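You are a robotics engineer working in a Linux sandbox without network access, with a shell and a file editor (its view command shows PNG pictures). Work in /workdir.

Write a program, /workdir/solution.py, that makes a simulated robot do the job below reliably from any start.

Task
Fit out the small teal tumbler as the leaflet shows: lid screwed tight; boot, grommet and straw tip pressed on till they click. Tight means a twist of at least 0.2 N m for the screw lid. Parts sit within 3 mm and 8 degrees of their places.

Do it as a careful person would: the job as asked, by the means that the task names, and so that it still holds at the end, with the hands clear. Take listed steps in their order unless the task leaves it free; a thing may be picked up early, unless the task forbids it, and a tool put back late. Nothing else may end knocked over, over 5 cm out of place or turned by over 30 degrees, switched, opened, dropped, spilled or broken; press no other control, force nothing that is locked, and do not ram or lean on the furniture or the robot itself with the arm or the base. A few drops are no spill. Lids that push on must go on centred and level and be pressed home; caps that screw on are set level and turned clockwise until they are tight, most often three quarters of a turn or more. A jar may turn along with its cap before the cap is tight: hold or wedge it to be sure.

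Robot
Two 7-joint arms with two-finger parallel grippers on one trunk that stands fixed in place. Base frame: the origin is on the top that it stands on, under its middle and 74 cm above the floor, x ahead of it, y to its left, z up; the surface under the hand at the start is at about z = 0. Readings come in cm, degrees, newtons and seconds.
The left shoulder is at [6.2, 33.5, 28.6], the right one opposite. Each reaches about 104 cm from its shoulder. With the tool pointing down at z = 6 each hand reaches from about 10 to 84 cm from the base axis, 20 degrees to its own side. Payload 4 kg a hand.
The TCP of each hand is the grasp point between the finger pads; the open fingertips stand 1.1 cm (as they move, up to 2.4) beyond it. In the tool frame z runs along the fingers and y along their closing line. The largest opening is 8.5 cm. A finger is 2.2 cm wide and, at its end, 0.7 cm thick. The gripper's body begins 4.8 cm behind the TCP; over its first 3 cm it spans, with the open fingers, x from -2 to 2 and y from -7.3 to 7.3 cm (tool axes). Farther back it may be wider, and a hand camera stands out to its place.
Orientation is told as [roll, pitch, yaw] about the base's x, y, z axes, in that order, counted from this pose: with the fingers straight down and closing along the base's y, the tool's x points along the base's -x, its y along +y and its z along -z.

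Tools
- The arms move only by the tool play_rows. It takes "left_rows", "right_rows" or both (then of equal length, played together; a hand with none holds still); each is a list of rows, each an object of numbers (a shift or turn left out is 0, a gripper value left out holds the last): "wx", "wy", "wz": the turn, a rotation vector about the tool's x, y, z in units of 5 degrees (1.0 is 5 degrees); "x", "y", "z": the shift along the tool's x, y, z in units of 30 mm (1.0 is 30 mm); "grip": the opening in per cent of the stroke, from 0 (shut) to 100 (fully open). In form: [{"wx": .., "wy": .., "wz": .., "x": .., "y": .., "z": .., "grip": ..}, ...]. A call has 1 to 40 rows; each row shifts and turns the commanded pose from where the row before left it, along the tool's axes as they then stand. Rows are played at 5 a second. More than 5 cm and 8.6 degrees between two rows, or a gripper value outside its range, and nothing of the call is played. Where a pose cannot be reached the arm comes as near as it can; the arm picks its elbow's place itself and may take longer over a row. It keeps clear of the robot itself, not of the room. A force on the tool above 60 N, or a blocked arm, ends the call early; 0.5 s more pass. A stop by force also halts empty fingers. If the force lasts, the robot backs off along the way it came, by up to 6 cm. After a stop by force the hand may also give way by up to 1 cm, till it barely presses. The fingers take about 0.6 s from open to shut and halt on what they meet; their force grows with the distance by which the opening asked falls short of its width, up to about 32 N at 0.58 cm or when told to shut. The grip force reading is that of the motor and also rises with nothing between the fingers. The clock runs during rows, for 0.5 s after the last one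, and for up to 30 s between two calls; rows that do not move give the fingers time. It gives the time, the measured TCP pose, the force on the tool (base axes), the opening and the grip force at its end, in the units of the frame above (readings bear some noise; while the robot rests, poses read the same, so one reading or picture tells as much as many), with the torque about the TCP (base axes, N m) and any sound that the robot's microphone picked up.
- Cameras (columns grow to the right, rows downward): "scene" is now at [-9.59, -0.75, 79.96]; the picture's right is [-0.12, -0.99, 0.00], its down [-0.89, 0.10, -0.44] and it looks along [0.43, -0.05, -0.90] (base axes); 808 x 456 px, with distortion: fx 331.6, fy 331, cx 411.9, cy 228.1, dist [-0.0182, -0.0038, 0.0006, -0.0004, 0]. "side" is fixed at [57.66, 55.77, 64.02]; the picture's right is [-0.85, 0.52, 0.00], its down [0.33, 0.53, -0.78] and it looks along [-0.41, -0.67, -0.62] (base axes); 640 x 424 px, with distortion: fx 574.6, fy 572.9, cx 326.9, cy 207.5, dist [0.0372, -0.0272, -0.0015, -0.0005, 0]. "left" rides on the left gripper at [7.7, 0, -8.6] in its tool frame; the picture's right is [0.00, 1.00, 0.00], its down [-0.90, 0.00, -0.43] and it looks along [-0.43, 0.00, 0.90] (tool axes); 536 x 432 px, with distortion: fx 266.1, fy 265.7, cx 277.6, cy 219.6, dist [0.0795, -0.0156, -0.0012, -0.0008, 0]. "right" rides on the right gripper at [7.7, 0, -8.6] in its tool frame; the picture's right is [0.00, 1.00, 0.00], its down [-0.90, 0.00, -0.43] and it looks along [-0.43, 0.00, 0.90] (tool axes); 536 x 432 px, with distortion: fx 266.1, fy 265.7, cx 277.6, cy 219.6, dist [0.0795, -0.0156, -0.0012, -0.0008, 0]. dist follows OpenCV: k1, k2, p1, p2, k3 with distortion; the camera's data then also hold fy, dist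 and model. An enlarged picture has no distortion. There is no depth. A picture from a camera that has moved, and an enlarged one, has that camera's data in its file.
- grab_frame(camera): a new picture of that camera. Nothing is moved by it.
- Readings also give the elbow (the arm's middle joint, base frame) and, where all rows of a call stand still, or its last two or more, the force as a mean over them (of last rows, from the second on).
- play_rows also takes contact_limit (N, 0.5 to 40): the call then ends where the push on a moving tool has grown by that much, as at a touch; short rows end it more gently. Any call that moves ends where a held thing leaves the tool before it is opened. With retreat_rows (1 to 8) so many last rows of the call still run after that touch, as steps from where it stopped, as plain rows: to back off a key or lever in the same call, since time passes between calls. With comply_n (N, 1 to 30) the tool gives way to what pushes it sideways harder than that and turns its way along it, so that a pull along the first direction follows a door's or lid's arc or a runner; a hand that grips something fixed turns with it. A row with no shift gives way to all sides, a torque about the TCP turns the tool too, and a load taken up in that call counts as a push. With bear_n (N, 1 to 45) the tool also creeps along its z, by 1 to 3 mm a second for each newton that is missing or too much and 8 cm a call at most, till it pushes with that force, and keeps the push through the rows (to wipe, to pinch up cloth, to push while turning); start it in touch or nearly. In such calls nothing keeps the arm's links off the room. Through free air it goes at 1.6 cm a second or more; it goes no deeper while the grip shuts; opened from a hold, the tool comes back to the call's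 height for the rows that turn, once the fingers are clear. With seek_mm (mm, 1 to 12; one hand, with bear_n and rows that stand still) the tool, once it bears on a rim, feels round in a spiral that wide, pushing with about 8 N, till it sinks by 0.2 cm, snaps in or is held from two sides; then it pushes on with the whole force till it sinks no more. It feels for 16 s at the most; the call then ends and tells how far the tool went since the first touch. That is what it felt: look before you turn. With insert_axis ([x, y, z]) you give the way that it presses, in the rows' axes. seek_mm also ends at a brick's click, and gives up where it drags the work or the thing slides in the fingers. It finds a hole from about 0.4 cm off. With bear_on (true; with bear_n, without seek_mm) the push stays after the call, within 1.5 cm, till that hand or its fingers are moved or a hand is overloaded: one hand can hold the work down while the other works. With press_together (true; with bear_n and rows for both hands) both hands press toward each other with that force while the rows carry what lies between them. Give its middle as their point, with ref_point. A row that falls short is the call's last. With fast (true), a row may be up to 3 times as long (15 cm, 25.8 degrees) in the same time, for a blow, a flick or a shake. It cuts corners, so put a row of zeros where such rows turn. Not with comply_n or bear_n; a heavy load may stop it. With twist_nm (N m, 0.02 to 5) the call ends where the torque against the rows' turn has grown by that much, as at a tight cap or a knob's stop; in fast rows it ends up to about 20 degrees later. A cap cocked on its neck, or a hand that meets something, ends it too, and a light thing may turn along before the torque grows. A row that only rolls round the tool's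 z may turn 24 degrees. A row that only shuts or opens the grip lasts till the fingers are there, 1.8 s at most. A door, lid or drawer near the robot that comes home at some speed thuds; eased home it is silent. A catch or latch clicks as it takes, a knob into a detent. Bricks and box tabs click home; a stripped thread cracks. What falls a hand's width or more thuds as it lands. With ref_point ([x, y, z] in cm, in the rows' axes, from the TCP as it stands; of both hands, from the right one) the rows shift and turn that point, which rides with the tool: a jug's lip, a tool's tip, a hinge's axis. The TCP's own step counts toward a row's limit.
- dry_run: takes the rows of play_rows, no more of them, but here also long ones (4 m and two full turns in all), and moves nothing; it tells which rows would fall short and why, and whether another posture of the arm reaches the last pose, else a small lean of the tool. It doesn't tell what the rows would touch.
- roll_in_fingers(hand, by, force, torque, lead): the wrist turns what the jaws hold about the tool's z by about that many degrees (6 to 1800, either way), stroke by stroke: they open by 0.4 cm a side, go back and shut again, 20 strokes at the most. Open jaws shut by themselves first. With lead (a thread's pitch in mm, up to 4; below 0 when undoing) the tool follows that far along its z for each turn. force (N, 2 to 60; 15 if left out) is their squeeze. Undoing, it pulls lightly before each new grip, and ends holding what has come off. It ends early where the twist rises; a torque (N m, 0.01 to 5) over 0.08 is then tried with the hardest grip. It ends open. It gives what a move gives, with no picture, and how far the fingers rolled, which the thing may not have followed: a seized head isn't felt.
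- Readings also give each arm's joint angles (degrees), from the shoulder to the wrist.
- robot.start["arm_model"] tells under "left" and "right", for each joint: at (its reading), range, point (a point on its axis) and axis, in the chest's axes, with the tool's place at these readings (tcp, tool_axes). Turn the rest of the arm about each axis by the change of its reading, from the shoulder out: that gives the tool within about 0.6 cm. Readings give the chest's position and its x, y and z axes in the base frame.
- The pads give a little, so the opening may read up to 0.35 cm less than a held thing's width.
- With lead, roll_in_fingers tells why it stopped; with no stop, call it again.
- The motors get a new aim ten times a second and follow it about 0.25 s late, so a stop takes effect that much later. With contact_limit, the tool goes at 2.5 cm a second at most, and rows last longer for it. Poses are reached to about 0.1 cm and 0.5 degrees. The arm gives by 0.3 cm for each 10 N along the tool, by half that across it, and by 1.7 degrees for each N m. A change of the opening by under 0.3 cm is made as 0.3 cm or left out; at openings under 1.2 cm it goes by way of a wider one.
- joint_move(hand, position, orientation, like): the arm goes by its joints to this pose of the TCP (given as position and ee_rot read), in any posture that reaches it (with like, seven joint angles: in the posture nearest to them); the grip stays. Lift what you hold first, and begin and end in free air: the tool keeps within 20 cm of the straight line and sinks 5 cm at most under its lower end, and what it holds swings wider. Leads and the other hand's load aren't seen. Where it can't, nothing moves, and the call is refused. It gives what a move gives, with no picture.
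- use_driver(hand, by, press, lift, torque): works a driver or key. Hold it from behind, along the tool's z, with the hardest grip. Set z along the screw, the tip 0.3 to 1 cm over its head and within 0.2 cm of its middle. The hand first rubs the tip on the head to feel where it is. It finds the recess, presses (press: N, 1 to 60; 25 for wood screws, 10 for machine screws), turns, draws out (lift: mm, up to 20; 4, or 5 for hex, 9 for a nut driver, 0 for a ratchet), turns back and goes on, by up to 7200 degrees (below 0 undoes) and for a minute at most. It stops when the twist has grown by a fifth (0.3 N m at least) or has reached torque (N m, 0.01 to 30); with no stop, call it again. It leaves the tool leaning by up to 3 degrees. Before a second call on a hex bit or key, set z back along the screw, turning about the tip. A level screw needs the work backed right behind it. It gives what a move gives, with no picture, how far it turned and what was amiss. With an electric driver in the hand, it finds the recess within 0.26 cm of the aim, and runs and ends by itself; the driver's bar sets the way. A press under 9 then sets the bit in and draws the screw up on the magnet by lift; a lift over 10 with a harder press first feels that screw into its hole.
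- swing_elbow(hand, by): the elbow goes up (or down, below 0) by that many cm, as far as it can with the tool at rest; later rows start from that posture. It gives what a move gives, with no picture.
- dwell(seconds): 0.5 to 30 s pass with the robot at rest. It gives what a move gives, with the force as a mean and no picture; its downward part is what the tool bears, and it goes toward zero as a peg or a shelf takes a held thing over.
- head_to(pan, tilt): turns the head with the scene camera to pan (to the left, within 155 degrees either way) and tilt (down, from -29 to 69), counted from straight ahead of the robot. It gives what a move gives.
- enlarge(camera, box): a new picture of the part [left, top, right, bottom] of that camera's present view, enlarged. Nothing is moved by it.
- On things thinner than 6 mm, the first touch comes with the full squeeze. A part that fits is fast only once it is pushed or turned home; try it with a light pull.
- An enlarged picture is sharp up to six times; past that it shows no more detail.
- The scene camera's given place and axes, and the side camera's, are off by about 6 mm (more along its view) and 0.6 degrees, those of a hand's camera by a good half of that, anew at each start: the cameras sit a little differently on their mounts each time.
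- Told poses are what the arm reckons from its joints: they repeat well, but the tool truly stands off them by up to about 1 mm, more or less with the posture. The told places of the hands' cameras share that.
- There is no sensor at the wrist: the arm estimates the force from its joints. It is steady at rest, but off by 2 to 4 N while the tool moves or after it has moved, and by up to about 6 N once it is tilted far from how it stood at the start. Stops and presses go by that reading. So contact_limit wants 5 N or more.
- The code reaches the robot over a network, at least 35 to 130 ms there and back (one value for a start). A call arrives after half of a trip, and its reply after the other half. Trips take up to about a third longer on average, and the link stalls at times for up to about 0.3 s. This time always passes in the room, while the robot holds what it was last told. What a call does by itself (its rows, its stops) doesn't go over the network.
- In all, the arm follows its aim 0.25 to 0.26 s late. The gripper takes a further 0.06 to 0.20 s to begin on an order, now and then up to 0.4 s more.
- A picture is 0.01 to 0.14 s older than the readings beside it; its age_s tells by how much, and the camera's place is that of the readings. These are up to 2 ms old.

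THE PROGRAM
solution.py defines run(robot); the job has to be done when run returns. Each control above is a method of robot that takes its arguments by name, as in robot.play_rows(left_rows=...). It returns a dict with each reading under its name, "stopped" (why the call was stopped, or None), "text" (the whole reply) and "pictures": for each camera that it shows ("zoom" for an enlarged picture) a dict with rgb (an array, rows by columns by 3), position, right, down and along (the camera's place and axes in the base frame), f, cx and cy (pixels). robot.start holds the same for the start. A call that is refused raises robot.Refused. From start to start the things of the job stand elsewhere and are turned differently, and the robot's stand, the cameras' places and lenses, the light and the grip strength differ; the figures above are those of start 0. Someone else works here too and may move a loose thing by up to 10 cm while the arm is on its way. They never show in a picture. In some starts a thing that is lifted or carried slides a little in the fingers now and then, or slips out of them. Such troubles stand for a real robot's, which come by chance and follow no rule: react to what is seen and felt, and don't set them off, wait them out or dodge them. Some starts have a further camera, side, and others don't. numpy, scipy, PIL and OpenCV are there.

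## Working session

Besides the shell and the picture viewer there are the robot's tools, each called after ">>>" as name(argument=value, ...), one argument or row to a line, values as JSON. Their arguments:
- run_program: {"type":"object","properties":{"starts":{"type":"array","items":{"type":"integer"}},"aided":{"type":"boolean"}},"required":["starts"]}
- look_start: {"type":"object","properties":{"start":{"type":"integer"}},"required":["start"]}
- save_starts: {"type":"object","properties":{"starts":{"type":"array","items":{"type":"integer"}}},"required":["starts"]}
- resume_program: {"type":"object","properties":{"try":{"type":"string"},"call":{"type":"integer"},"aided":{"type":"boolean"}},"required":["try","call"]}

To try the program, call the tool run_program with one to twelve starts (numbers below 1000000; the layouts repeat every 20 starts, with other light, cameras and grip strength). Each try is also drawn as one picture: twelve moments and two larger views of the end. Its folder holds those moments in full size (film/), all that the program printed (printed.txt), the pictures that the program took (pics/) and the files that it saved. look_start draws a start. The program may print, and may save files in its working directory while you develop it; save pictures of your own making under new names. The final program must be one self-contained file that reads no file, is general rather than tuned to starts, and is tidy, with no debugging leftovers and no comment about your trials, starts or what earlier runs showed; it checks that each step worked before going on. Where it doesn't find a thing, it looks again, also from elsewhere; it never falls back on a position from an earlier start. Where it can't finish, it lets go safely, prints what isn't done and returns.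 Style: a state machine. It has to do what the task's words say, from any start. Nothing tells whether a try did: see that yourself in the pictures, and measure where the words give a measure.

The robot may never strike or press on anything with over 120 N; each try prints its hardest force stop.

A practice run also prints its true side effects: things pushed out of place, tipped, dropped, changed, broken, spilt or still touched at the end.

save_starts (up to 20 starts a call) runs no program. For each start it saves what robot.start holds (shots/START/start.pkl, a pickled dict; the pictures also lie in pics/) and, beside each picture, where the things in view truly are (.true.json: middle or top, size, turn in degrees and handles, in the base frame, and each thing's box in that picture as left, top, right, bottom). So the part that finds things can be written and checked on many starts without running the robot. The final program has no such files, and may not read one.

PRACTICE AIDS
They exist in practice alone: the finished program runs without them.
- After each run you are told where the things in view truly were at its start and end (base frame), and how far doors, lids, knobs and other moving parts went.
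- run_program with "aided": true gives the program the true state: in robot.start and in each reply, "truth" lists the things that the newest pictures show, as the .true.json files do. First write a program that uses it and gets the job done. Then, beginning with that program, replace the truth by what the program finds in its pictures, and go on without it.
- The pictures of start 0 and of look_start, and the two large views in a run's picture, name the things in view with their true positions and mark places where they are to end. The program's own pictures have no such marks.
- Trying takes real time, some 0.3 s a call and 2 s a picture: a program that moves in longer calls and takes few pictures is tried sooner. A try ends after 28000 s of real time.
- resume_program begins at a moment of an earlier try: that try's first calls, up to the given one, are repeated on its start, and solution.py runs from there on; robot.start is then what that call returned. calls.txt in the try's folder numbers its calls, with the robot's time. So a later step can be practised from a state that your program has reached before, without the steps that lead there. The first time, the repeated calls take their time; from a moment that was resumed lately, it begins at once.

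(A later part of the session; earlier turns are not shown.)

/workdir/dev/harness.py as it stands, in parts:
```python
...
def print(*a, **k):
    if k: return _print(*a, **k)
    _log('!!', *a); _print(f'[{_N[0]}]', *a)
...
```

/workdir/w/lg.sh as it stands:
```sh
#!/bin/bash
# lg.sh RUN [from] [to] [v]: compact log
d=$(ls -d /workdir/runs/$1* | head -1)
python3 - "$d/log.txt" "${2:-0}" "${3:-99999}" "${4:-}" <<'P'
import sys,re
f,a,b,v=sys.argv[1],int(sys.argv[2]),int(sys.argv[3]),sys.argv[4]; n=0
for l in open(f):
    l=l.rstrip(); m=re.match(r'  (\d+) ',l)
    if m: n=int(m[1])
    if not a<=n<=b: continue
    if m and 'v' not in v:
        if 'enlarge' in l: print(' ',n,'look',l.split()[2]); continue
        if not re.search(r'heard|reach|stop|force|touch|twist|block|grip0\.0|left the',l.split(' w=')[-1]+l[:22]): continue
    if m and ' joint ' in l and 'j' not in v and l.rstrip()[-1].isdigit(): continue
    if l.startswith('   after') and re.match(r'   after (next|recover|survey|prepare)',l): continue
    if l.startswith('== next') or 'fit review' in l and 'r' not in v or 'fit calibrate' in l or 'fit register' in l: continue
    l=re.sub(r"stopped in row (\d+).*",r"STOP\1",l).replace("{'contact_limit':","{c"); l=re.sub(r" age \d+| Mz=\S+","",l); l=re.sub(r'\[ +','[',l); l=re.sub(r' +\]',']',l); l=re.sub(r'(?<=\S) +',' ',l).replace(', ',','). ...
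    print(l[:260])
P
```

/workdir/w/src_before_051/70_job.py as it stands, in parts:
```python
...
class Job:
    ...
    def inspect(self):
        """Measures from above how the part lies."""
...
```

View /workdir/w/m.png

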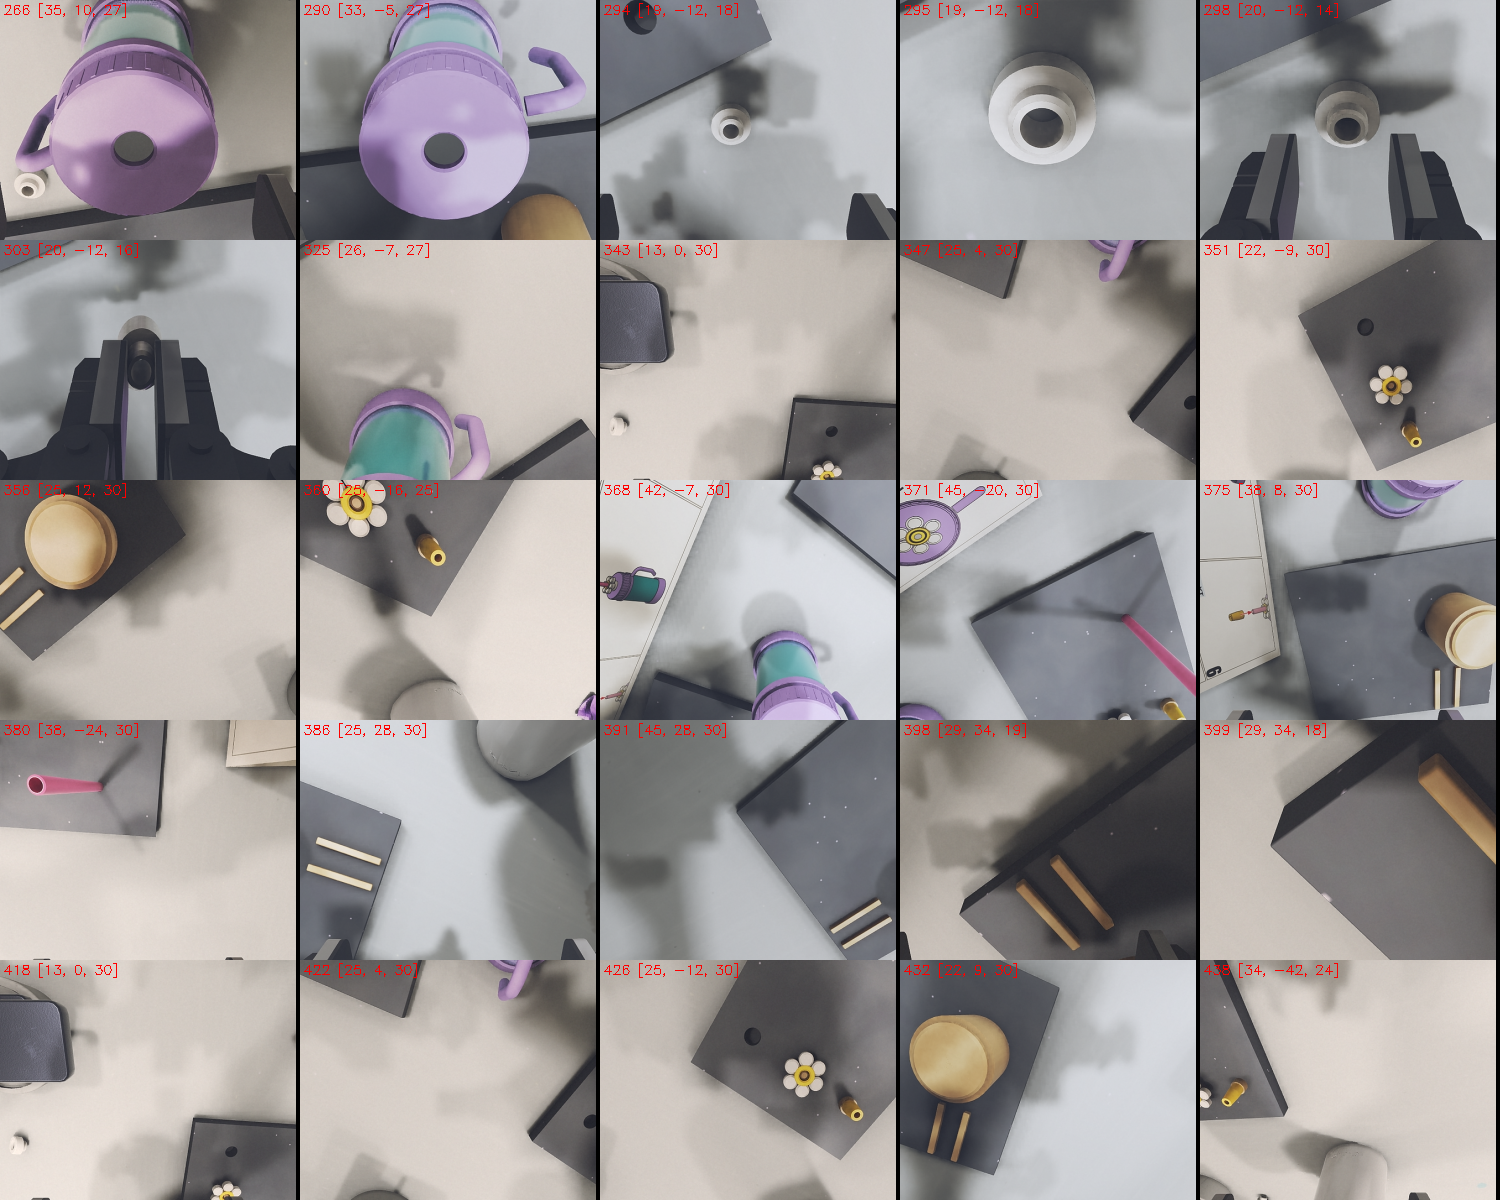

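```bash
cd /workdir; for r in $(ls runs | cut -d_ -f1 | sort -u | tail -32); do n=$(ls -d runs/${r}_* | wc -l); d=$(ls -d runs/${r}_* | head -1); f=$(grep -c "_CHOICE" $d/solution.py); s=$(grep -c "^_STOP\|^_RESUME" $d/solution.py); echo "$r n=$n forced=$f sr=$s: $(for d in runs/${r}_*; do x=$(grep -h "slipped\|held thing\|left the tool\|not seen in the fing\|stopped (" $d/printed.txt | sed 's/^\[[0-9]*\] //; s/:.*//' | tr '\n' ','); [ -n "$x" ] && echo -n "${d##*start}($x) "; done)"; done; cat dev/drop.py
```

```text
020 n=2 forced=0 sr=1: 
021 n=4 forced=0 sr=1: 2(tumbler,tumbler,tumbler,) 
022 n=8 forced=0 sr=1: 105(handle,handle,handle,handle,handle,handle,handle,handle,handle,handle,) 111(handle,) 116(handle,) 
023 n=6 forced=0 sr=1: 
024 n=10 forced=0 sr=1: 212(seal,seal,grommet,) 213(seal,seal,) 
025 n=4 forced=0 sr=1: 212(seal,tip,) 213(handle,) 
026 n=6 forced=2 sr=1: 300(seal,straw,daisy,) 301(handle,daisy,) 303(seal,grommet,) 305(tumbler,lid,grommet,) 311(handle,lid,grommet,) 319(tumbler,seal,straw,) 
027 n=2 forced=2 sr=1: 320(straw,) 325(straw,) 
028 n=1 forced=2 sr=2: 320(straw,daisy,) 
029 n=1 forced=0 sr=0: 
030 n=1 forced=0 sr=2: 
031 n=8 forced=2 sr=1: 322(tumbler,straw,daisy,) 324(grommet,tip,) 326(tumbler,handle,) 327(seal,lid,tip,) 328(seal,) 329(straw,daisy,) 330(handle,handle,lid,straw,) 334(seal,grommet,straw,tip,) 
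032 n=6 forced=0 sr=2: 
033 n=4 forced=0 sr=2: 
034 n=1 forced=0 sr=2: 
035 n=1 forced=0 sr=2: 
036 n=1 forced=0 sr=2: 
037 n=12 forced=0 sr=1: 402(grommet,) 403(grommet,) 406(tumbler,) 409(straw,) 
038 n=1 forced=0 sr=3: 
039 n=12 forced=0 sr=1: 419(grommet,) 428(grommet,) 
040 n=1 forced=0 sr=3: 
041 n=12 forced=0 sr=1: 432(grommet,) 
042 n=1 forced=0 sr=3: 
043 n=10 forced=2 sr=1: 461(grommet,daisy,) 463(tumbler,grommet,daisy,) 465(handle,) 466(tumbler,handle,handle,handle,) 467(handle,daisy,) 469(handle,seal,daisy,) 470(handle,seal,daisy,) 473(tumbler,handle,grommet,) 476(handle,grommet,straw,tip,tip,) 477(seal,lid,grommet,) 
044 n=1 forced=0 sr=2: 
045 n=1 forced=0 sr=2: 
046 n=1 forced=0 sr=2: 465(handle,) 
047 n=1 forced=0 sr=2: 476(daisy,) 
048 n=10 forced=2 sr=1: 480(grommet,daisy,tip,) 482(straw,daisy,tip,) 484(boot,straw,daisy,) 488(handle,seal,grommet,) 491(handle,grommet,daisy,) 492(handle,grommet,) 494(handle,lid,grommet,daisy,) 495(boot,seal,lid,grommet,daisy,) 498(seal,lid,grommet,) 499(seal,lid,straw,) 
049 n=12 forced=0 sr=0: 500(tumbler,straw,) 
050 n=12 forced=0 sr=0: 514(seal,) 531(grommet,grommet,) 535(grommet,) 
051 n=3 forced=0 sr=2: 

# ---- dev only: forced drops
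import random as _rd
_R = _rd.Random(); _DROP = {}; _DROPPED = []
_PARTS = ['boot', 'tumbler', 'handle', 'seal', 'lid', 'grommet', 'straw', 'daisy', 'tip']
for _n in _R.sample(_CHOICE, _COUNT): _DROP[_n] = _R.choice([1, 2, 2, 3, 3, 4, 5])
_call2 = Link.call
def _c2(self, control, **kw):
    r = _call2(self, control, **kw); job = _J[0]
    arm = next((a for a in job.arms if a.part and a.part.name in _DROP), None)
    rows = arm and kw.get(arm.side + '_rows')
    if arm and job.state.name in ('PICK', 'LINE_UP') and (kw.get('hand') == arm.side or rows and 'grip' not in rows[0]):
        name = arm.part.name; _DROP[name] -= 1
        if _DROP[name] <= 0:
            del _DROP[name]; print('FORCED DROP', name, arm.pose[:3, 3])
            _call2(self, 'play_rows', **{arm.side + '_rows': [{'grip': min(100., (arm.opening + 1.0) / STROKE * 100)}, {'x': 0.}, {'x': 0.}]})
            r = _call2(self, 'play_rows', **{arm.side + '_rows': [{'grip': 0.}]}); r['stopped'] = 'the held thing left the tool (forced)'
    return r
Link.call = _c2
```

```bash
cd /workdir; grep -h "grommet" runs/039_start419/printed.txt runs/041_start432/printed.txt runs/037_start402/printed.txt runs/037_start403/printed.txt; for r in 039_start419 041_start432; do n=$(grep -h "grommet:" runs/$r/printed.txt | head -1 | sed 's/^\[\([0-9]*\)\].*/\1/'); echo "--- $r"; w/lg.sh $r $((n-14)) $((n+1)) vj; done
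```

```text
[318] grommet: it slipped out of the fingers
[335] grommet: it sits askew
[343] grommet: it sits askew
[271] grommet: the right arm was stopped: stopped (right hand): the held thing left the tool; the commanded pose is now the measured one
[307] grommet: the grommet is not seen in the fingers
[324] grommet: it is not seen in its place
[333] grommet: it is not seen in its place
[281] grommet: the grommet is not seen in the fingers
[297] grommet: it is not seen in its place
[300] grommet: it is not seen in its place
--- 039_start419
  304 r grip8.5 t=503.0 p=[23.16,-13.6,13.75] r=[-0.1,-0.1,-150.2] F=[-0.2,-2.6,-0.2] w=8.52 T[23.1,-13.7,2.0]/0 T[25.6,-1.4,6.8]/0
  305 enlarge right [165,99,374,268]
     fit look_for:grommet score 0.80 shown 0.96 step [0.08 -0.04 0.03] [-0.01 0.01 0.]
     look_for 0.70 grommet at [23.2 -13.62 2.] err [0.1 0.08 -0.] tilt 0.6/0
  306 enlarge right [232,158,321,230]
     fit look_for:grommet score 0.92 shown 0.97 step [0. -0.01 -0.] [0.02 0.04 0.]
     look_for 0.91 grommet at [23.21 -13.64 1.99] err [0.11 0.06 -0.01] tilt 0.0/0
     fit settled:grommet score 0.55 shown 1.00 step [-0.02 -0.02 -0.] [-0. 0. -0.]
     fit settled:grommet score 0.92 shown 0.97 step [0. 0. 0.] [0. 0. 0.]
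   after inspect cpu 5.0: grommet at [23.2 -13.64 1.97] err [0.1 0.06 -0.03] tilt 0.0/0
== pick grommet [306]
  307 r grip3.3 t=509.7 p=[23.16,-13.61,13.75] r=[-0.1,-0.1,-150.2] F=[-0.2,-2.7,-0.2] w=3.29 T[23.1,-13.7,2.0]/0 T[25.6,-1.4,6.8]/0
  308 r joint t=511.5 p=[23.18,-13.62,6.56] r=[0.1,-0.1,-150.2] F=[-0.9,-2.2,0.0] w=3.29 T[23.1,-13.7,2.0]/0 T[25.6,-1.4,6.8]/0
  309 enlarge right [188,169,366,313]
     fit pick:grommet score 0.89 shown 0.98 step [-0.01 -0. -0.] [0. -0. -0.]
  310 r n2 t=512.6 p=[23.18,-13.62,6.54] r=[0.1,-0.1,-149.8] F=[-0.2,-2.6,-0.1] w=3.29 T[23.1,-13.7,2.0]/0 T[25.6,-1.4,6.8]/0
  311 r n5 t=514.2 p=[23.17,-13.61,4.59] r=[0.1,-0.1,-149.7] F=[1.5,-2.3,0.6] w=3.29 T[23.1,-13.7,2.0]/0 T[25.6,-1.4,6.8]/0 {c 7}
  312 r grip0.0 t=515.3 p=[23.18,-13.61,4.61] r=[0.1,-0.1,-149.7] F=[2.1,-2.4,1.4] w=1.32 T[23.1,-13.7,2.0]/0 T[25.6,-1.4,6.8]/0
  313 r n10 t=517.9 p=[23.2,-13.65,8.6] r=[0.1,-0.1,-149.7] F=[0.7,-2.3,-0.6] w=1.32 T[23.1,-13.8,5.9]/0 T[25.6,-1.4,6.8]/0 {c 15}
   after pick cpu 1.1: grommet at [23.22 -13.68 5.98] err [0.12 0.12 0.08] tilt 0.0/0
== line_up grommet [313]
  314 r joint t=520.3 p=[27.17,-7.42,23.15] r=[2.1,1.3,-142.6] F=[0.4,-1.1,-1.1] w=1.32 T[27.2,-7.6,20.5]/3 T[25.6,-1.4,6.8]/0
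  315 r joint t=521.9 p=[25.6,-1.26,21.68] r=[0.2,-0.3,-135.1] F=[-1.2,-2.8,1.5] w=1.32 T[25.5,-1.4,19.0]/0 T[25.6,-1.4,6.8]/0
  316 r n2 t=522.8 p=[25.61,-1.29,21.68] r=[0.0,-0.1,-134.7] F=[-0.4,-3.1,1.1] w=1.32 T[25.6,-1.4,19.0]/0 T[25.6,-1.4,6.8]/0
  317 enlarge right [203,175,354,296]
     fit see_hold score 0.82 shown 0.89 step [-0.06 -0.01 0.] [-0.36 0.85 -0.26]
     fit see_hold score 0.83 shown 0.89 step [-0.15 -0.01 0.14] [-0.35 0.14 -0.45]
     fit cup_shift score 0.83 shown 0.39 step [-0.02 -0.01 0.] [0. -0. 0.]
     held grommet at [25.59 -1.34 19.05] err [-0.01 0.06 0.05] tilt 0.9/0 | top lid at [25.65 -1.34 12.85] err [0.05 0.06 0.05] tilt 0.0/0
  318 r n3 t=524.4 p=[25.61,-1.33,18.41] r=[0.0,-0.2,-135.2] F=[1.6,-3.2,-0.3] w=0.0 T[25.8,-1.6,14.6]/95 T[25.6,-1.4,6.8]/0 STOP3
   after line_up cpu 0.4: grommet at [25.59 -1.39 15.78] err [-0.21 0.21 1.18] tilt 0.8/95
!! grommet: it slipped out of the fingers
== recover grommet [318]
  319 l grip8.5 t=525.3 p=[33.99,44.99,46.95] r=[0.0,0.0,-179.9] F=[1.7,-0.1,-0.3] w=8.52 T[25.8,-1.6,14.6]/96 T[25.6,-1.4,6.8]/0
--- 041_start432
  257 enlarge right [185,145,363,289]
     fit cup_shift score 0.94 shown 0.43 step [-0.01 0.02 -0.] [-0. 0. -0.]
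     fit <genexpr>:lid score 0.84 shown 0.98 step [-0.01 -0.02 -0.01] [0.17 -0.35 0.02]
     fit <genexpr>:lid score 0.85 shown 0.98 step [-0.01 -0.02 -0.01] [0.17 -0.47 0.]
     look_on_cup lid at [24.51 -0.73 12.84] err [0.01 -0.03 0.04] tilt 0.4/0
   after check cpu 0.6: lid at [24.5 -0.73 12.85] err [0. -0.03 0.05] tilt 0.0/0
== inspect grommet [257]
  258 r joint t=440.3 p=[30.54,-9.29,17.86] r=[0.0,-0.1,150.0] F=[1.4,0.6,-0.8] w=8.49 T[31.1,-9.8,0.9]/51 T[24.5,-0.7,6.8]/0
  259 r joint t=441.8 p=[30.51,-9.27,10.78] r=[0.0,-0.1,150.1] F=[0.3,-1.1,1.4] w=8.49 T[31.1,-9.8,0.9]/51 T[24.5,-0.7,6.8]/0
  260 r grip8.5 t=442.6 p=[30.53,-9.26,10.82] r=[0.0,-0.1,150.1] F=[0.3,-1.1,1.3] w=8.49 T[31.1,-9.8,0.9]/51 T[24.5,-0.7,6.8]/0
  261 enlarge right [167,102,409,297]
     fit look_for:grommet score 0.19 shown 1.00 step [1.03 -0.31 -0.3] [0.01 0.01 0.]
     look_for 0.76 grommet at [31.09 -9.75 0.88] err [-0.01 0.05 -0.02] tilt 51.4/51
  262 enlarge right [236,158,325,230]
     fit look_for:grommet score 0.20 shown 0.99 step [0.48 -0.25 -0.08] [-0.07 -0. -0.02]
     look_for 0.81 grommet at [31.1 -9.76 0.91] err [0. 0.04 0.01] tilt 51.0/51
     fit settled:grommet score 0.33 shown 1.00 step [-0.12 -0.07 0.] [-2.8 0.5 0.41]
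     fit settled:grommet score 0.86 shown 1.00 step [-0. -0. -0.] [-0.14 0. 0.05]
   after inspect cpu 3.5: grommet at [31.11 -9.77 0.95] err [0.01 0.03 0.05] tilt 51.2/51
== pick grommet [262]
  263 r grip3.3 t=447.6 p=[30.52,-9.25,10.81] r=[0.0,-0.1,150.1] F=[0.4,-1.0,1.3] w=3.29 T[31.1,-9.8,0.9]/51 T[24.5,-0.7,6.8]/0
  264 r joint t=449.7 p=[31.65,-8.88,7.71] r=[11.3,5.0,117.1] F=[1.0,-1.1,-0.7] w=3.29 T[31.1,-9.8,0.9]/51 T[24.5,-0.7,6.8]/0
  265 r joint t=451.6 p=[32.28,-7.63,5.3] r=[12.5,19.7,87.3] F=[1.1,-0.7,-0.5] w=3.29 T[31.1,-9.8,0.9]/51 T[24.5,-0.7,6.8]/0
  266 enlarge right [188,158,366,302]
     fit pick:grommet score 0.81 shown 1.00 step [-0.07 -0.01 -0.] [-0.3 0.14 -0.06]
  267 r n2 t=452.8 p=[32.27,-7.52,5.3] r=[12.5,20.2,87.4] F=[0.6,-0.5,-2.0] w=3.29 T[31.1,-9.8,0.9]/51 T[24.5,-0.7,6.8]/0
  268 r n6 t=454.6 p=[31.64,-8.4,3.12] r=[12.5,20.2,87.4] F=[0.7,0.8,0.2] w=3.29 T[31.1,-9.8,0.9]/51 T[24.5,-0.7,6.8]/0 {c 7}
  269 r grip0.0 t=455.7 p=[31.67,-8.38,3.16] r=[12.5,20.2,87.4] F=[1.7,1.0,1.5] w=1.4 T[31.0,-9.8,0.9]/51 T[24.5,-0.7,6.8]/0
  270 r n10 t=458.3 p=[33.19,-8.39,7.24] r=[12.5,20.2,87.4] F=[1.5,-0.4,-1.8] w=1.4 T[32.5,-9.9,5.0]/51 T[24.5,-0.7,6.8]/0 {c 15}
   after pick cpu 0.6: grommet at [32.6 -9.77 5.07] err [0.1 0.13 0.07] tilt 51.5/51
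== line_up grommet [270]
  271 r joint t=460.1 p=[31.37,-6.3,14.18] r=[19.1,10.7,93.7] F=[1.9,0.5,-2.6] w=0.0 T[27.5,-10.6,2.7]/51 T[24.5,-0.7,6.8]/0 stopped (right hand): the held thing left the tool; the commanded pose is now the measured one
   after line_up cpu 0.2: grommet at [30.62 -7.37 11.88] err [3.12 3.23 9.18] tilt 44.6/51
!! grommet: the right arm was stopped: stopped (right hand): the held thing left the tool; the commanded pose is now the measured one
== recover grommet [271]
  272 l grip8.5 t=461.1 p=[34.03,44.96,46.98] r=[0.3,-0.1,179.7] F=[0.8,0.1,-1.1] w=8.51 T[27.5,-10.6,2.7]/51 T[24.5,-0.7,6.8]/0
```

```bash
cd /workdir; for r in 051_start531 051_start535; do n=$(grep "== inspect grommet" runs/$r/log.txt | head -1 | sed 's/.*\[\([0-9]*\)\].*/\1/'); echo "--- $r"; w/lg.sh $r $n 9999 | cut -c1-200 | grep -v "fit see_hold"; done
```

```text
--- 051_start531
  301 look right
     fit cup_shift score 0.91 shown 0.37 step [-0.2 -0.18 0.] [-0. 0. -0.]
     fit <genexpr>:lid score 0.87 shown 1.00 step [-0.01 0. 0.08] [0.02 -0.08 -0.]
     fit <genexpr>:lid score 0.87 shown 1.00 step [-0.01 0. 0.08] [0.02 -0.1 0.]
     look_on_cup lid at [23.32 -6.63 12.93] err [0.02 -0.03 0.13] tilt 0.1/0
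   after check cpu 0.8: lid at [23.32 -6.63 12.85] err [0.02 -0.03 0.05] tilt 0.0/0
== inspect grommet [301]
  311 look left
     fit look_for:grommet score 0.22 shown 1.00 step [0.6 -0.69 -0.19] [0.01 -0.01 -0.]
     look_for 0.68 grommet at [24.15 -15.61 0.88] err [0.05 -0.01 -0.02] tilt 51.4/51
  312 look left
     fit look_for:grommet score 0.23 shown 0.96 step [0.05 0.22 -0.13] [0.01 -0. 0.]
     look_for 0.76 grommet at [24.14 -15.62 0.94] err [0.04 -0.02 0.04] tilt 51.4/51
     fit settled:grommet score 0.38 shown 1.00 step [0.12 -0.06 0.] [1.21 -2.37 2.63]
     fit settled:grommet score 0.80 shown 0.94 step [-0. -0. -0.] [-0.06 0. 0.01]
   after inspect cpu 5.8: grommet at [24.14 -15.63 0.95] err [0.04 -0.03 0.05] tilt 51.4/51
== pick grommet [312]
  315 look left
     fit pick:grommet score 0.85 shown 0.83 step [-0.03 0.02 -0.] [-0.6 0.16 -0.04]
  318 l grip0.0 t=534.1 p=[24.21,-15.19,3.33] r=[0.1,-7.9,78.4] F=[1.0,1.4,3.6] w=1.44 T[24.1,-15.7,0.9]/50 T[23.3,-6.6,6.8]/0
   after pick cpu 0.7: grommet at [24.14 -14.12 5.] err [0.04 0.08 0.1] tilt 52.0/50
== hand_over grommet [319]
  320 look left
   after hand_over cpu 0.4: grommet at [24.13 -14.17 5.02] err [0.03 0.03 0.12] tilt 45.4/50
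== lay_down grommet [320]
  323 l n18 t=545.2 p=[37.56,-3.35,3.28] r=[0.0,-0.1,119.8] F=[1.7,1.2,2.1] w=1.44 T[38.0,-4.1,1.0]/57 T[23.3,-6.6,6.8]/0 {c 6.0} STOP18
  324 l n3 t=546.5 p=[37.59,-3.38,3.27] r=[0.0,0.0,119.8] F=[1.3,1.0,1.2] w=1.4 T[38.0,-4.2,1.0]/57 T[23.3,-6.6,6.8]/0 {c 6.0} STOP3
   after lay_down cpu 0.4: grommet at [38.02 -4.1 1.15] err [-0.48 0. 0.25] tilt 53.3/51
== inspect grommet [326]
  329 look left
     fit look_for:grommet score 0.36 shown 1.00 step [0.7 -0.09 -0.28] [0. 0.02 -7.26]
     look_for 0.80 grommet at [38.57 -4.08 0.94] err [0.07 0.02 0.04] tilt 51.4/51
  330 look left
     fit look_for:grommet score 0.25 shown 1.00 step [0.28 -0.27 0.2] [0.09 0.08 -2.26]
     look_for 0.83 grommet at [38.56 -4.08 0.93] err [0.06 0.02 0.03] tilt 51.3/51
     fit settled:grommet score 0.85 shown 1.00 step [0. -0. -0.] [-0.18 -0.03 -0.01]
   after inspect cpu 3.9: grommet at [38.56 -4.09 0.95] err [0.06 0.01 0.05] tilt 51.5/51
== pick grommet [330]
  334 look left
     fit pick:grommet score 0.88 shown 1.00 step [-0.03 0.07 0.] [-0.02 0.2 -0.25]
  337 l grip0.0 t=566.5 p=[38.29,-2.91,3.32] r=[0.0,21.3,102.5] F=[1.1,-1.1,3.0] w=1.36 T[38.5,-4.1,0.9]/50 T[23.3,-6.6,6.8]/0
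   after pick cpu 0.8: grommet at [38.56 -3.99 4.98] err [-0.04 0.11 0.08] tilt 51.5/50
== line_up grommet [338]
  343 look left
     fit cup_shift score 0.78 shown 0.42 step [0.02 -0.03 -0.] [-0. -0. -0.]
     held grommet at [23.44 -6.77 18.98] err [0.04 -0.07 0.08] tilt 0.8/2 | top lid at [23.33 -6.66 12.85] err [0.03 -0.06 0.05] tilt 0.0/0
  345 look left
     fit cup_shift score 0.70 shown 0.38 step [0. 0.03 0.01] [-0. -0. -0.]
     held grommet at [23.33 -6.64 15.79] err [0.13 -0.04 0.09] tilt 1.0/1 | top lid at [23.34 -6.63 12.85] err [0.04 -0.03 0.05] tilt 0.0/0
   after line_up cpu 0.6: grommet at [23.33 -6.64 15.79] err [0.13 -0.04 0.09] tilt 1.0/1
== insert grommet [345]
  349 l n9 t=584.0 p=[23.56,-7.67,16.54] r=[0.5,-30.8,104.5] F=[0.3,1.4,3.0] w=2.11 T[23.2,-6.6,14.1]/0 T[23.3,-6.6,6.8]/0 {c 6.0} STOP8
  350 l n4 t=585.4 p=[23.58,-7.65,16.53] r=[0.4,-31.3,105.1] F=[0.3,0.1,3.0] w=2.11 T[23.3,-6.6,14.1]/0 T[23.3,-6.6,6.8]/0 {c 6.0} STOP4
  359 l n2 t=594.8 p=[23.59,-7.76,16.36] r=[0.2,-31.3,105.2] F=[0.3,1.4,19.8] w=2.11 T[23.3,-6.7,13.9]/0 T[23.3,-6.6,6.7]/0 heard: snap
   after insert cpu 0.0: grommet at [23.34 -6.63 13.96] err [0.04 -0.03 -0.04] tilt 0.0/0
== check grommet [361]
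  365 look left
     fit cup_shift score 0.87 shown 0.80 step [0. -0.05 0.] [-0.01 -0. 0.]
   after check cpu 0.6: grommet at [23.34 -6.68 13.96] err [0.04 -0.08 -0.04] tilt 0.0/0
!! Not done: straw,daisy,tip
--- 051_start535
  308 look left
     fit cup_shift score 0.92 shown 0.38 step [0.17 0.16 0.] [0. 0. -0.]
     fit <genexpr>:lid score 0.81 shown 1.00 step [-0.02 -0.05 0.02] [0.07 -0.2 0.09]
     fit <genexpr>:lid score 0.81 shown 1.00 step [-0.02 -0.06 0.03] [-0. -0.29 0.]
     look_on_cup lid at [33.48 3.2 12.87] err [0.08 -0. 0.07] tilt 0.2/0
   after check cpu 0.8: lid at [33.5 3.22 12.85] err [0.1 0.02 0.05] tilt 0.0/0
== inspect grommet [308]
  312 look left
     fit look_for:grommet score 0.53 shown 1.00 step [0.34 0.03 -0.34] [-0. 0.01 0.]
     look_for 0.50 grommet at [23.04 -5.68 0.76] err [0.14 0.02 -0.04] tilt 179.2/180
  313 look left
     fit look_for:grommet score 0.64 shown 1.00 step [-0.01 -0. -0.48] [-0.01 -0.01 -0.]
     look_for 0.62 grommet at [23.03 -5.68 0.77] err [0.13 0.02 -0.03] tilt 179.5/180
     fit settled:grommet score 0.71 shown 1.00 step [-0. -0. 0.] [0. -0. -0.]
   after inspect cpu 4.6: grommet at [23.03 -5.68 0.77] err [0.13 0.02 -0.03] tilt 180.0/180
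== pick grommet [313]
  316 look left
     fit pick:grommet score 0.70 shown 1.00 step [-0.01 -0.02 0.] [0. -0. 0.]
  319 l grip0.0 t=519.2 p=[23.04,-5.72,3.41] r=[0.1,0.0,63.2] F=[-0.7,-0.6,-0.6] w=0.89 T[23.0,-5.8,0.8]/179 T[33.4,3.2,6.8]/0
   after pick cpu 1.7: grommet at [23.03 -5.71 4.77] err [0.03 0.09 -0.03] tilt 179.9/179
== hand_over grommet [320]
  321 look left
   REFUSED joint_move {hand: left,position: [37.9,-6.9,28.3],orientation: [-101.2,-25.7,3.3],like: [2.4,54.6,-18.2,125.8,-101.4,85.4,-61.9]} [array([16.1,45.3,-22.8,117.2,-62.4,76.5,-29.4]),array([-92
  330 look right
  333 r grip0.0 t=547.5 p=[37.7,-11.79,29.24] r=[-68.5,-59.7,159.4] F=[-1.9,-2.6,-1.2] w=1.87 T[37.8,-9.5,28.7]/81 T[33.4,3.2,6.8]/0
   after hand_over cpu 4.0: grommet at [37.83 -9.38 28.78] err [0.03 0.12 0.08] tilt 79.4/82
== line_up grommet [335]
  343 look right
     fit cup_shift score 0.83 shown 0.64 step [-0.1 -0.16 -0.] [-0.01 -0.01 -0.]
     held grommet at [33.54 3.2 19.04] err [0.04 -0.2 -0.16] tilt 0.7/2 | top lid at [33.41 3.06 12.85] err [0.01 -0.14 0.05] tilt 0.0/0
  345 look right
     fit cup_shift score 0.70 shown 0.48 step [-0.01 -0.03 0.] [0. 0. -0.]
     held grommet at [33.37 3.02 15.77] err [0.07 -0.28 -0.13] tilt 1.4/2 | top lid at [33.39 3.03 12.85] err [-0.01 -0.17 0.05] tilt 0.0/0
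   after line_up cpu 0.6: grommet at [33.37 3.02 15.77] err [0.07 -0.28 -0.13] tilt 1.4/2
== insert grommet [345]
  349 r n9 t=571.4 p=[33.43,3.09,16.67] r=[-0.2,0.0,-90.2] F=[0.0,-1.8,1.3] w=2.21 T[33.4,3.3,14.4]/2 T[33.4,3.2,6.8]/0 {c 6.0} STOP7
  350 r n5 t=572.9 p=[33.51,3.16,16.4] r=[-0.1,0.1,-89.7] F=[-0.4,-2.3,1.3] w=2.21 T[33.4,3.3,14.1]/2 T[33.4,3.2,6.8]/1 {c 6.0} STOP5
  351 r n4 t=574.4 p=[33.48,3.17,16.39] r=[0.1,0.4,-89.7] F=[-0.1,-1.8,1.3] w=2.21 T[33.4,3.4,14.1]/2 T[33.4,3.3,6.8]/1 {c 6.0} STOP4
  361 r n2 t=583.9 p=[33.51,3.29,16.22] r=[0.5,0.8,-89.7] F=[-0.8,-3.2,18.7] w=2.21 T[33.5,3.5,13.9]/1 T[33.5,3.4,6.8]/1 heard: snap
   after insert cpu 0.0: grommet at [33.39 3.03 13.96] err [-0.01 -0.27 -0.04] tilt 0.0/0
== check grommet [363]
  366 look right
     fit cup_shift score 0.86 shown 0.83 step [0.1 0.17 -0.] [-0.02 0. 0.]
   after check cpu 0.6: grommet at [33.49 3.2 13.96] err [0.09 -0.1 -0.04] tilt 0.0/0
!! Not done: straw,daisy,tip
```

```bash
cd /workdir; cat > w/slides.py <<'E'
import sys, glob, re, numpy as np
from scipy.spatial.transform import Rotation as R
for d in sorted(sum((glob.glob(f'runs/{r}*') for r in sys.argv[1:]), [])):
    last = {}; state = part = ''
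    for l in open(d + '/log.txt'):
        m = re.match(r'== (\w+) (\w+)', l)
        if m: state, part = m[1], m[2]; continue
        m = re.match(r'  (\d+) ([lr]) (\S+) t=(\S+) p=(\[.*?\]) r=(\[.*?\]) F=.*? w=(\S+) T(\[.*?\])/(\S+)', l)
        if not m: continue
        n, h, kind, t, p, r, w, T, tilt = m.groups(); p, r, T = (np.array(eval(x), float) for x in (p, r, T)); w = float(w)
        if state not in ('pick', 'line_up', 'hand_over'): last.pop(h, None); continue
        M = R.from_euler('xyz', r, degrees=True).as_matrix() @ np.diag([-1, 1, -1]); q = M.T @ (T - p)
        if kind == 'grip0.0': last[h] = (q, w, float(t)); continue
        if kind.startswith('grip'):
            if h in last and float(kind[4:]) > last[h][1] + .9: last.pop(h)
            continue
        if h in last:
            if np.linalg.norm(q - last[h][0]) > .28: print(d[5:], n, h, state, part, kind, f'dt {float(t)-last[h][2]:.1f}', 'dq', np.round(q - last[h][0], 1), 'w', last[h][1], w, 'z', p[2], 'down', np.round(-M[2], 1))
            last[h] = (q, w, last[h][2])
            if w < .1: last.pop(h)
E
python3 w/slides.py 024 037 039 041 051
```

```text
024_start206 47 r hand_over tumbler joint dt 10.4 dq [ 0.5 -0.   0.1] w 5.68 5.68 z 20.19 down [0.4 0.5 0.7]
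024_start206 432 l line_up daisy joint dt 4.8 dq [-0.  -0.  -0.4] w 3.53 3.47 z 25.75 down [ 0. -0.  1.]
024_start207 52 l hand_over tumbler joint dt 10.7 dq [-0.4 -0.   0.1] w 5.69 5.69 z 24.01 down [-0.6 -0.5  0.7]
024_start212 140 r line_up seal n3 dt 9.1 dq [-0.1  0.6  1.4] w 1.05 0.0 z 17.0 down [0. 0. 1.]
024_start212 171 l pick seal n9 dt 2.4 dq [ 0.7 -1.7 17.6] w 1.29 0.0 z 18.91 down [0.3 0.2 1. ]
024_start212 356 r line_up grommet joint dt 4.1 dq [1.1 2.  8.3] w 1.4 0.0 z 11.91 down [-0.2 -0.3  0.9]
024_start213 146 r line_up seal joint dt 7.2 dq [-18.9   0.8  14.6] w 1.09 0.0 z 20.41 down [-0.  0.  1.]
024_start213 193 l line_up seal joint dt 23.9 dq [ 0.4 -0.9  5. ] w 1.09 0.0 z 20.85 down [-0. -0.  1.]
024_start214 412 l line_up tip joint dt 8.8 dq [0.1 0.1 0.4] w 1.27 1.2 z 26.72 down [-0. -0.  1.]
037_start402 303 l pick grommet n10 dt 3.7 dq [0. 0. 4.] w 1.51 1.95 z 8.59 down [-0.  0.  1.]
037_start402 304 l line_up grommet joint dt 5.1 dq [2.8 1.1 9.4] w 1.95 1.95 z 17.99 down [ 0. -0.  1.]
037_start402 305 l line_up grommet joint dt 6.6 dq [7.4 4.6 3.7] w 1.95 1.95 z 21.76 down [-0.  0.  1.]
037_start403 277 l pick grommet n9 dt 3.6 dq [-0.1 -0.   4. ] w 1.43 2.0 z 8.64 down [-0. -0.  1.]
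037_start403 278 l line_up grommet joint dt 5.8 dq [ 5.1 -2.2 11.7] w 2.0 2.0 z 20.46 down [-0.  -0.1  1. ]
037_start403 279 l line_up grommet joint dt 7.0 dq [5.9 0.6 1.3] w 2.0 2.0 z 21.67 down [-0. -0.  1.]
037_start409 338 r line_up straw joint dt 5.2 dq [-8.1 -6.8 18.3] w 0.81 0.0 z 28.82 down [-0. -0.  1.]
037_start409 490 l line_up tip n3 dt 9.3 dq [-0.1  0.   0.4] w 1.29 1.23 z 23.34 down [-0.  0.  1.]
039_start419 44 r hand_over tumbler joint dt 8.2 dq [-0.3 -0.1  0. ] w 5.69 5.69 z 11.9 down [-0.3 -0.1  1. ]
039_start419 157 r pick seal n9 dt 2.3 dq [-0.1  0.1  0.3] w 1.13 1.13 z 9.38 down [ 0. -0.  1.]
039_start419 318 r line_up grommet n3 dt 9.1 dq [0.  0.3 1.1] w 1.32 0.0 z 18.41 down [ 0. -0.  1.]
039_start428 47 l hand_over tumbler joint dt 10.2 dq [-0.3 -0.   0. ] w 5.67 5.67 z 14.3 down [-0.5  0.3  0.8]
041_start428 376 l line_up daisy joint dt 6.7 dq [-0.  -0.  -0.3] w 3.51 3.51 z 25.8 down [-0.  0.  1.]
041_start432 271 r line_up grommet joint dt 4.4 dq [ 1.2 -0.1 10. ] w 1.4 0.0 z 14.18 down [-0.2 -0.3  0.9]
041_start435 68 l hand_over tumbler joint dt 9.6 dq [-0.3 -0.   0.5] w 5.68 5.68 z 24.79 down [-0.3 -0.2  0.9]
041_start435 69 l hand_over tumbler joint dt 13.0 dq [-0.4  0.  -0.1] w 5.68 5.68 z 27.21 down [-0.3 -0.7  0.7]
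041_start440 45 r hand_over tumbler joint dt 8.5 dq [-0.4 -0.   0.1] w 5.68 5.68 z 9.26 down [-0.4 -0.1  0.9]
```

```bash
cd /workdir; python3 - <<'E'
import glob,re
for d in sorted(glob.glob('runs/0[2-5]*')):
    try: L=open(d+'/log.txt').read().split('\n')
    except: continue
    seq=[]
    for l in L:
        m=re.match(r'== (\w+) grommet',l)
        if m and m[1] in('pick','hand_over','lay_down','line_up','insert','press','sweep','search'): seq.append(m[1][:4])
        if l.startswith('!! grommet'): seq.append('!'+l[12:30].replace(' ','_'))
        m=re.match(r'   after inspect.*grommet.*tilt \S+/(\d+)',l)
        if m: seq.append(f'({m[1]})')
    s=' '.join(seq)
    if 'hand' in s: print(d[5:], s[:230])
E
cat src/20_kinematics.py | sed -n 55,107p
```

```text
022_start104 (0) pick !no_hand_can_take_i (0) pick !no_hand_can_take_i (0) pick !no_hand_can_take_i (0) pick !no_hand_can_take_i (0) pick !no_hand_can_take_i (0) pick !no_hand_can_take_i (0) pick !no_hand_can_take_i (0) pick !no_hand_can_take_
022_start108 (51) pick !no_hand_can_take_i (51) pick !no_hand_can_take_i (51) pick !no_hand_can_take_i (51) pick !no_hand_can_take_i (51) pick !no_hand_can_take_i (51) pick !no_hand_can_take_i (51) pick !no_hand_can_take_i (51) pick !no_hand_c
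022_start115 (180) pick !it_has_moved !it_is_not_where_it !it_is_not_where_it !it_is_not_where_it !it_is_not_where_it !it_is_not_where_it !it_is_not_where_it !it_is_not_where_it (180) pick !no_hand_can_take_i (180) pick hand !joint_move_was_re
023_start108 (51) pick hand lay_ (51) pick line inse pres
023_start111 (51) pick hand lay_ (0) pick line inse
023_start115 (180) pick !it_has_moved (180) pick hand line inse pres
024_start212 (51) pick line !the_right_arm_was_ (180) pick !it_has_moved (180) pick hand line inse
024_start217 (0) pick !no_hand_can_take_i (0) pick !no_hand_can_take_i (0) pick !no_hand_can_take_i (0) pick !no_hand_can_take_i (0) pick !it_has_moved (0) pick !the_fingers_missed (0) pick !no_hand_can_take_i (0) pick !it_has_moved (0) pick !
026_start305 (0) pick line !the_right_arm_was_ (90) pick hand lay_ (90) pick !joint_move_was_ref (90) pick line inse !it_sits_askew !it_sits_askew pick line inse
026_start311 (51) pick hand lay_ (51) pick line !the_right_arm_was_ (51) pick line inse
037_start408 (51) pick hand lay_ (51) pick line inse pres
037_start411 (51) pick hand lay_ (51) pick line inse !it_catches_on_the_ line inse pres
039_start415 (180) pick hand line inse
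039_start419 (0) pick line !it_slipped_out_of_ !it_sits_askew !it_sits_askew pick hand line inse
039_start428 (51) pick hand lay_ (51) pick line inse !it_catches_on_the_ line inse !it_catches_on_the_ line inse !it_catches_on_the_ line inse !it_catches_on_the_ line inse !it_catches_on_the_ line inse !it_catches_on_the_ line inse !it_catche
041_start428 (51) pick hand lay_ (51) pick line inse pres
041_start431 (51) pick hand lay_ (51) pick line inse
041_start435 (180) pick hand !joint_move_was_ref line hand !joint_move_was_ref line hand line inse
041_start448 (51) pick hand lay_ (51) pick line inse pres
041_start451 (51) pick hand lay_ (51) pick hand lay_ (0) pick line inse
042_start435 hand
043_start473 (0) pick line !the_right_arm_was_ (180) pick hand line inse
043_start476 (0) pick line !the_right_arm_was_ !it_sits_askew !it_sits_askew pick hand line inse
048_start488 (51) pick hand lay_ (51) pick !it_slipped_out_of_ (180) pick hand line inse
048_start491 (51) pick hand lay_ (0) pick !it_slipped_out_of_ (180) pick hand line inse
048_start492 (51) pick line !the_right_arm_was_ !it_lies_elsewhere (90) (90) pick hand lay_ (0) pick line inse
048_start495 (180) pick hand line !the_left_arm_was_s (0) pick line inse
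051_start531 (51) pick hand lay_ (51) pick line inse
051_start535 (180) pick hand line inse
    for joint, least in ((1, 25.), (3, 45.), (5, 20.)):
        cost = cost + 2 * np.maximum(0, 1 - joints[..., joint] / least) ** 2
    return np.where((room.min(-1) < 2) | (joints[..., 3] < 15), np.inf, cost)


def fingertip(opening):
    """How far the fingertips stand beyond the TCP."""
    return 1.1 + 5.715 * (np.sqrt(1 - (opening / 11.43 - 0.1) ** 2) - 0.766)


def hand_balls(opening):
    """Balls (x, y, z, radius in the tool frame) that cover the gripper and the wrist."""
    h, e = opening / 2, fingertip(opening)
    finger = [(x, h + 0.35, e - 0.35, 0.36) for x in (-0.75, 0., 0.75)]
    finger += [(x, h + 0.7, e - back, 0.7) for x in (-0.45, 0.45) for back in (1.2, 2.2, 3.2)]
    for x in (-0.7, 0.7):
        finger += [(x, h + 0.6, e - 5., 1.2), (x, h + 2., e - 4.9, 1.2), (x, 5.9, -7.6, 1.3),
                   (x, h / 2 + 3.9, e / 2 - 6.2, 1.2), (x, 2.3, -7.5, 2.2)]
    body = [(0, 0, -11.5, 4.), (0, 0, -15.5, 4.2), (0, 0, -20, 4.3), (0, 0, -25.5, 4.7),
            (0, 0, -HAND, 5.), (8.3, 0, -11.2, 2.2), (5.3, 0, -13, 1.2), (-4.4, 0, -11.4, 2.4)]
    body += [(6.6, y, -17, 2.3) for y in (-3, 0, 3)]
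    return np.array(finger + [(x, -y, z, r) for x, y, z, r in finger] + body)


def link_balls(side, joints):
    """Balls (base frame) that cover the upper arm and the forearm."""
    elbow, wrist, _ = forward(side, joints)
    centres = [shoulder(side) + (elbow - shoulder(side)) * t for t in (0.2, 0.4, 0.6, 0.8, 1.)]
    centres += [elbow + (wrist - elbow) * t for t in (0.2, 0.4, 0.6, 0.8)]
    centres = np.stack(centres, -2)
    return np.concatenate([centres, np.full(centres.shape[:-1] + (1,), 5.3)], -1)


def place_balls(pose, balls):
    centres = carry(pose, balls[:, :3])
    return np.concatenate([centres, np.broadcast_to(balls[:, 3:], centres.shape[:-1] + (1,))], -1)


def gap_to_solids(balls, solids):
    gap = balls[..., 2]
    for solid in solids:
        gap = np.minimum(gap, solid.distance(balls[..., :3]))
    return np.min(gap - balls[..., 3], -1)


def gap_to_balls(balls, others):
    a, b = balls[..., :3], others[..., :3]
    square = (np.sum(a * a, -1)[..., :, None] + np.sum(b * b, -1)[..., None, :]
              - 2 * a @ np.swapaxes(b, -1, -2))
    gap = np.sqrt(np.maximum(square, 0)) - balls[..., :, None, 3] - others[..., None, :, 3]
    return gap.min((-1, -2))
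```

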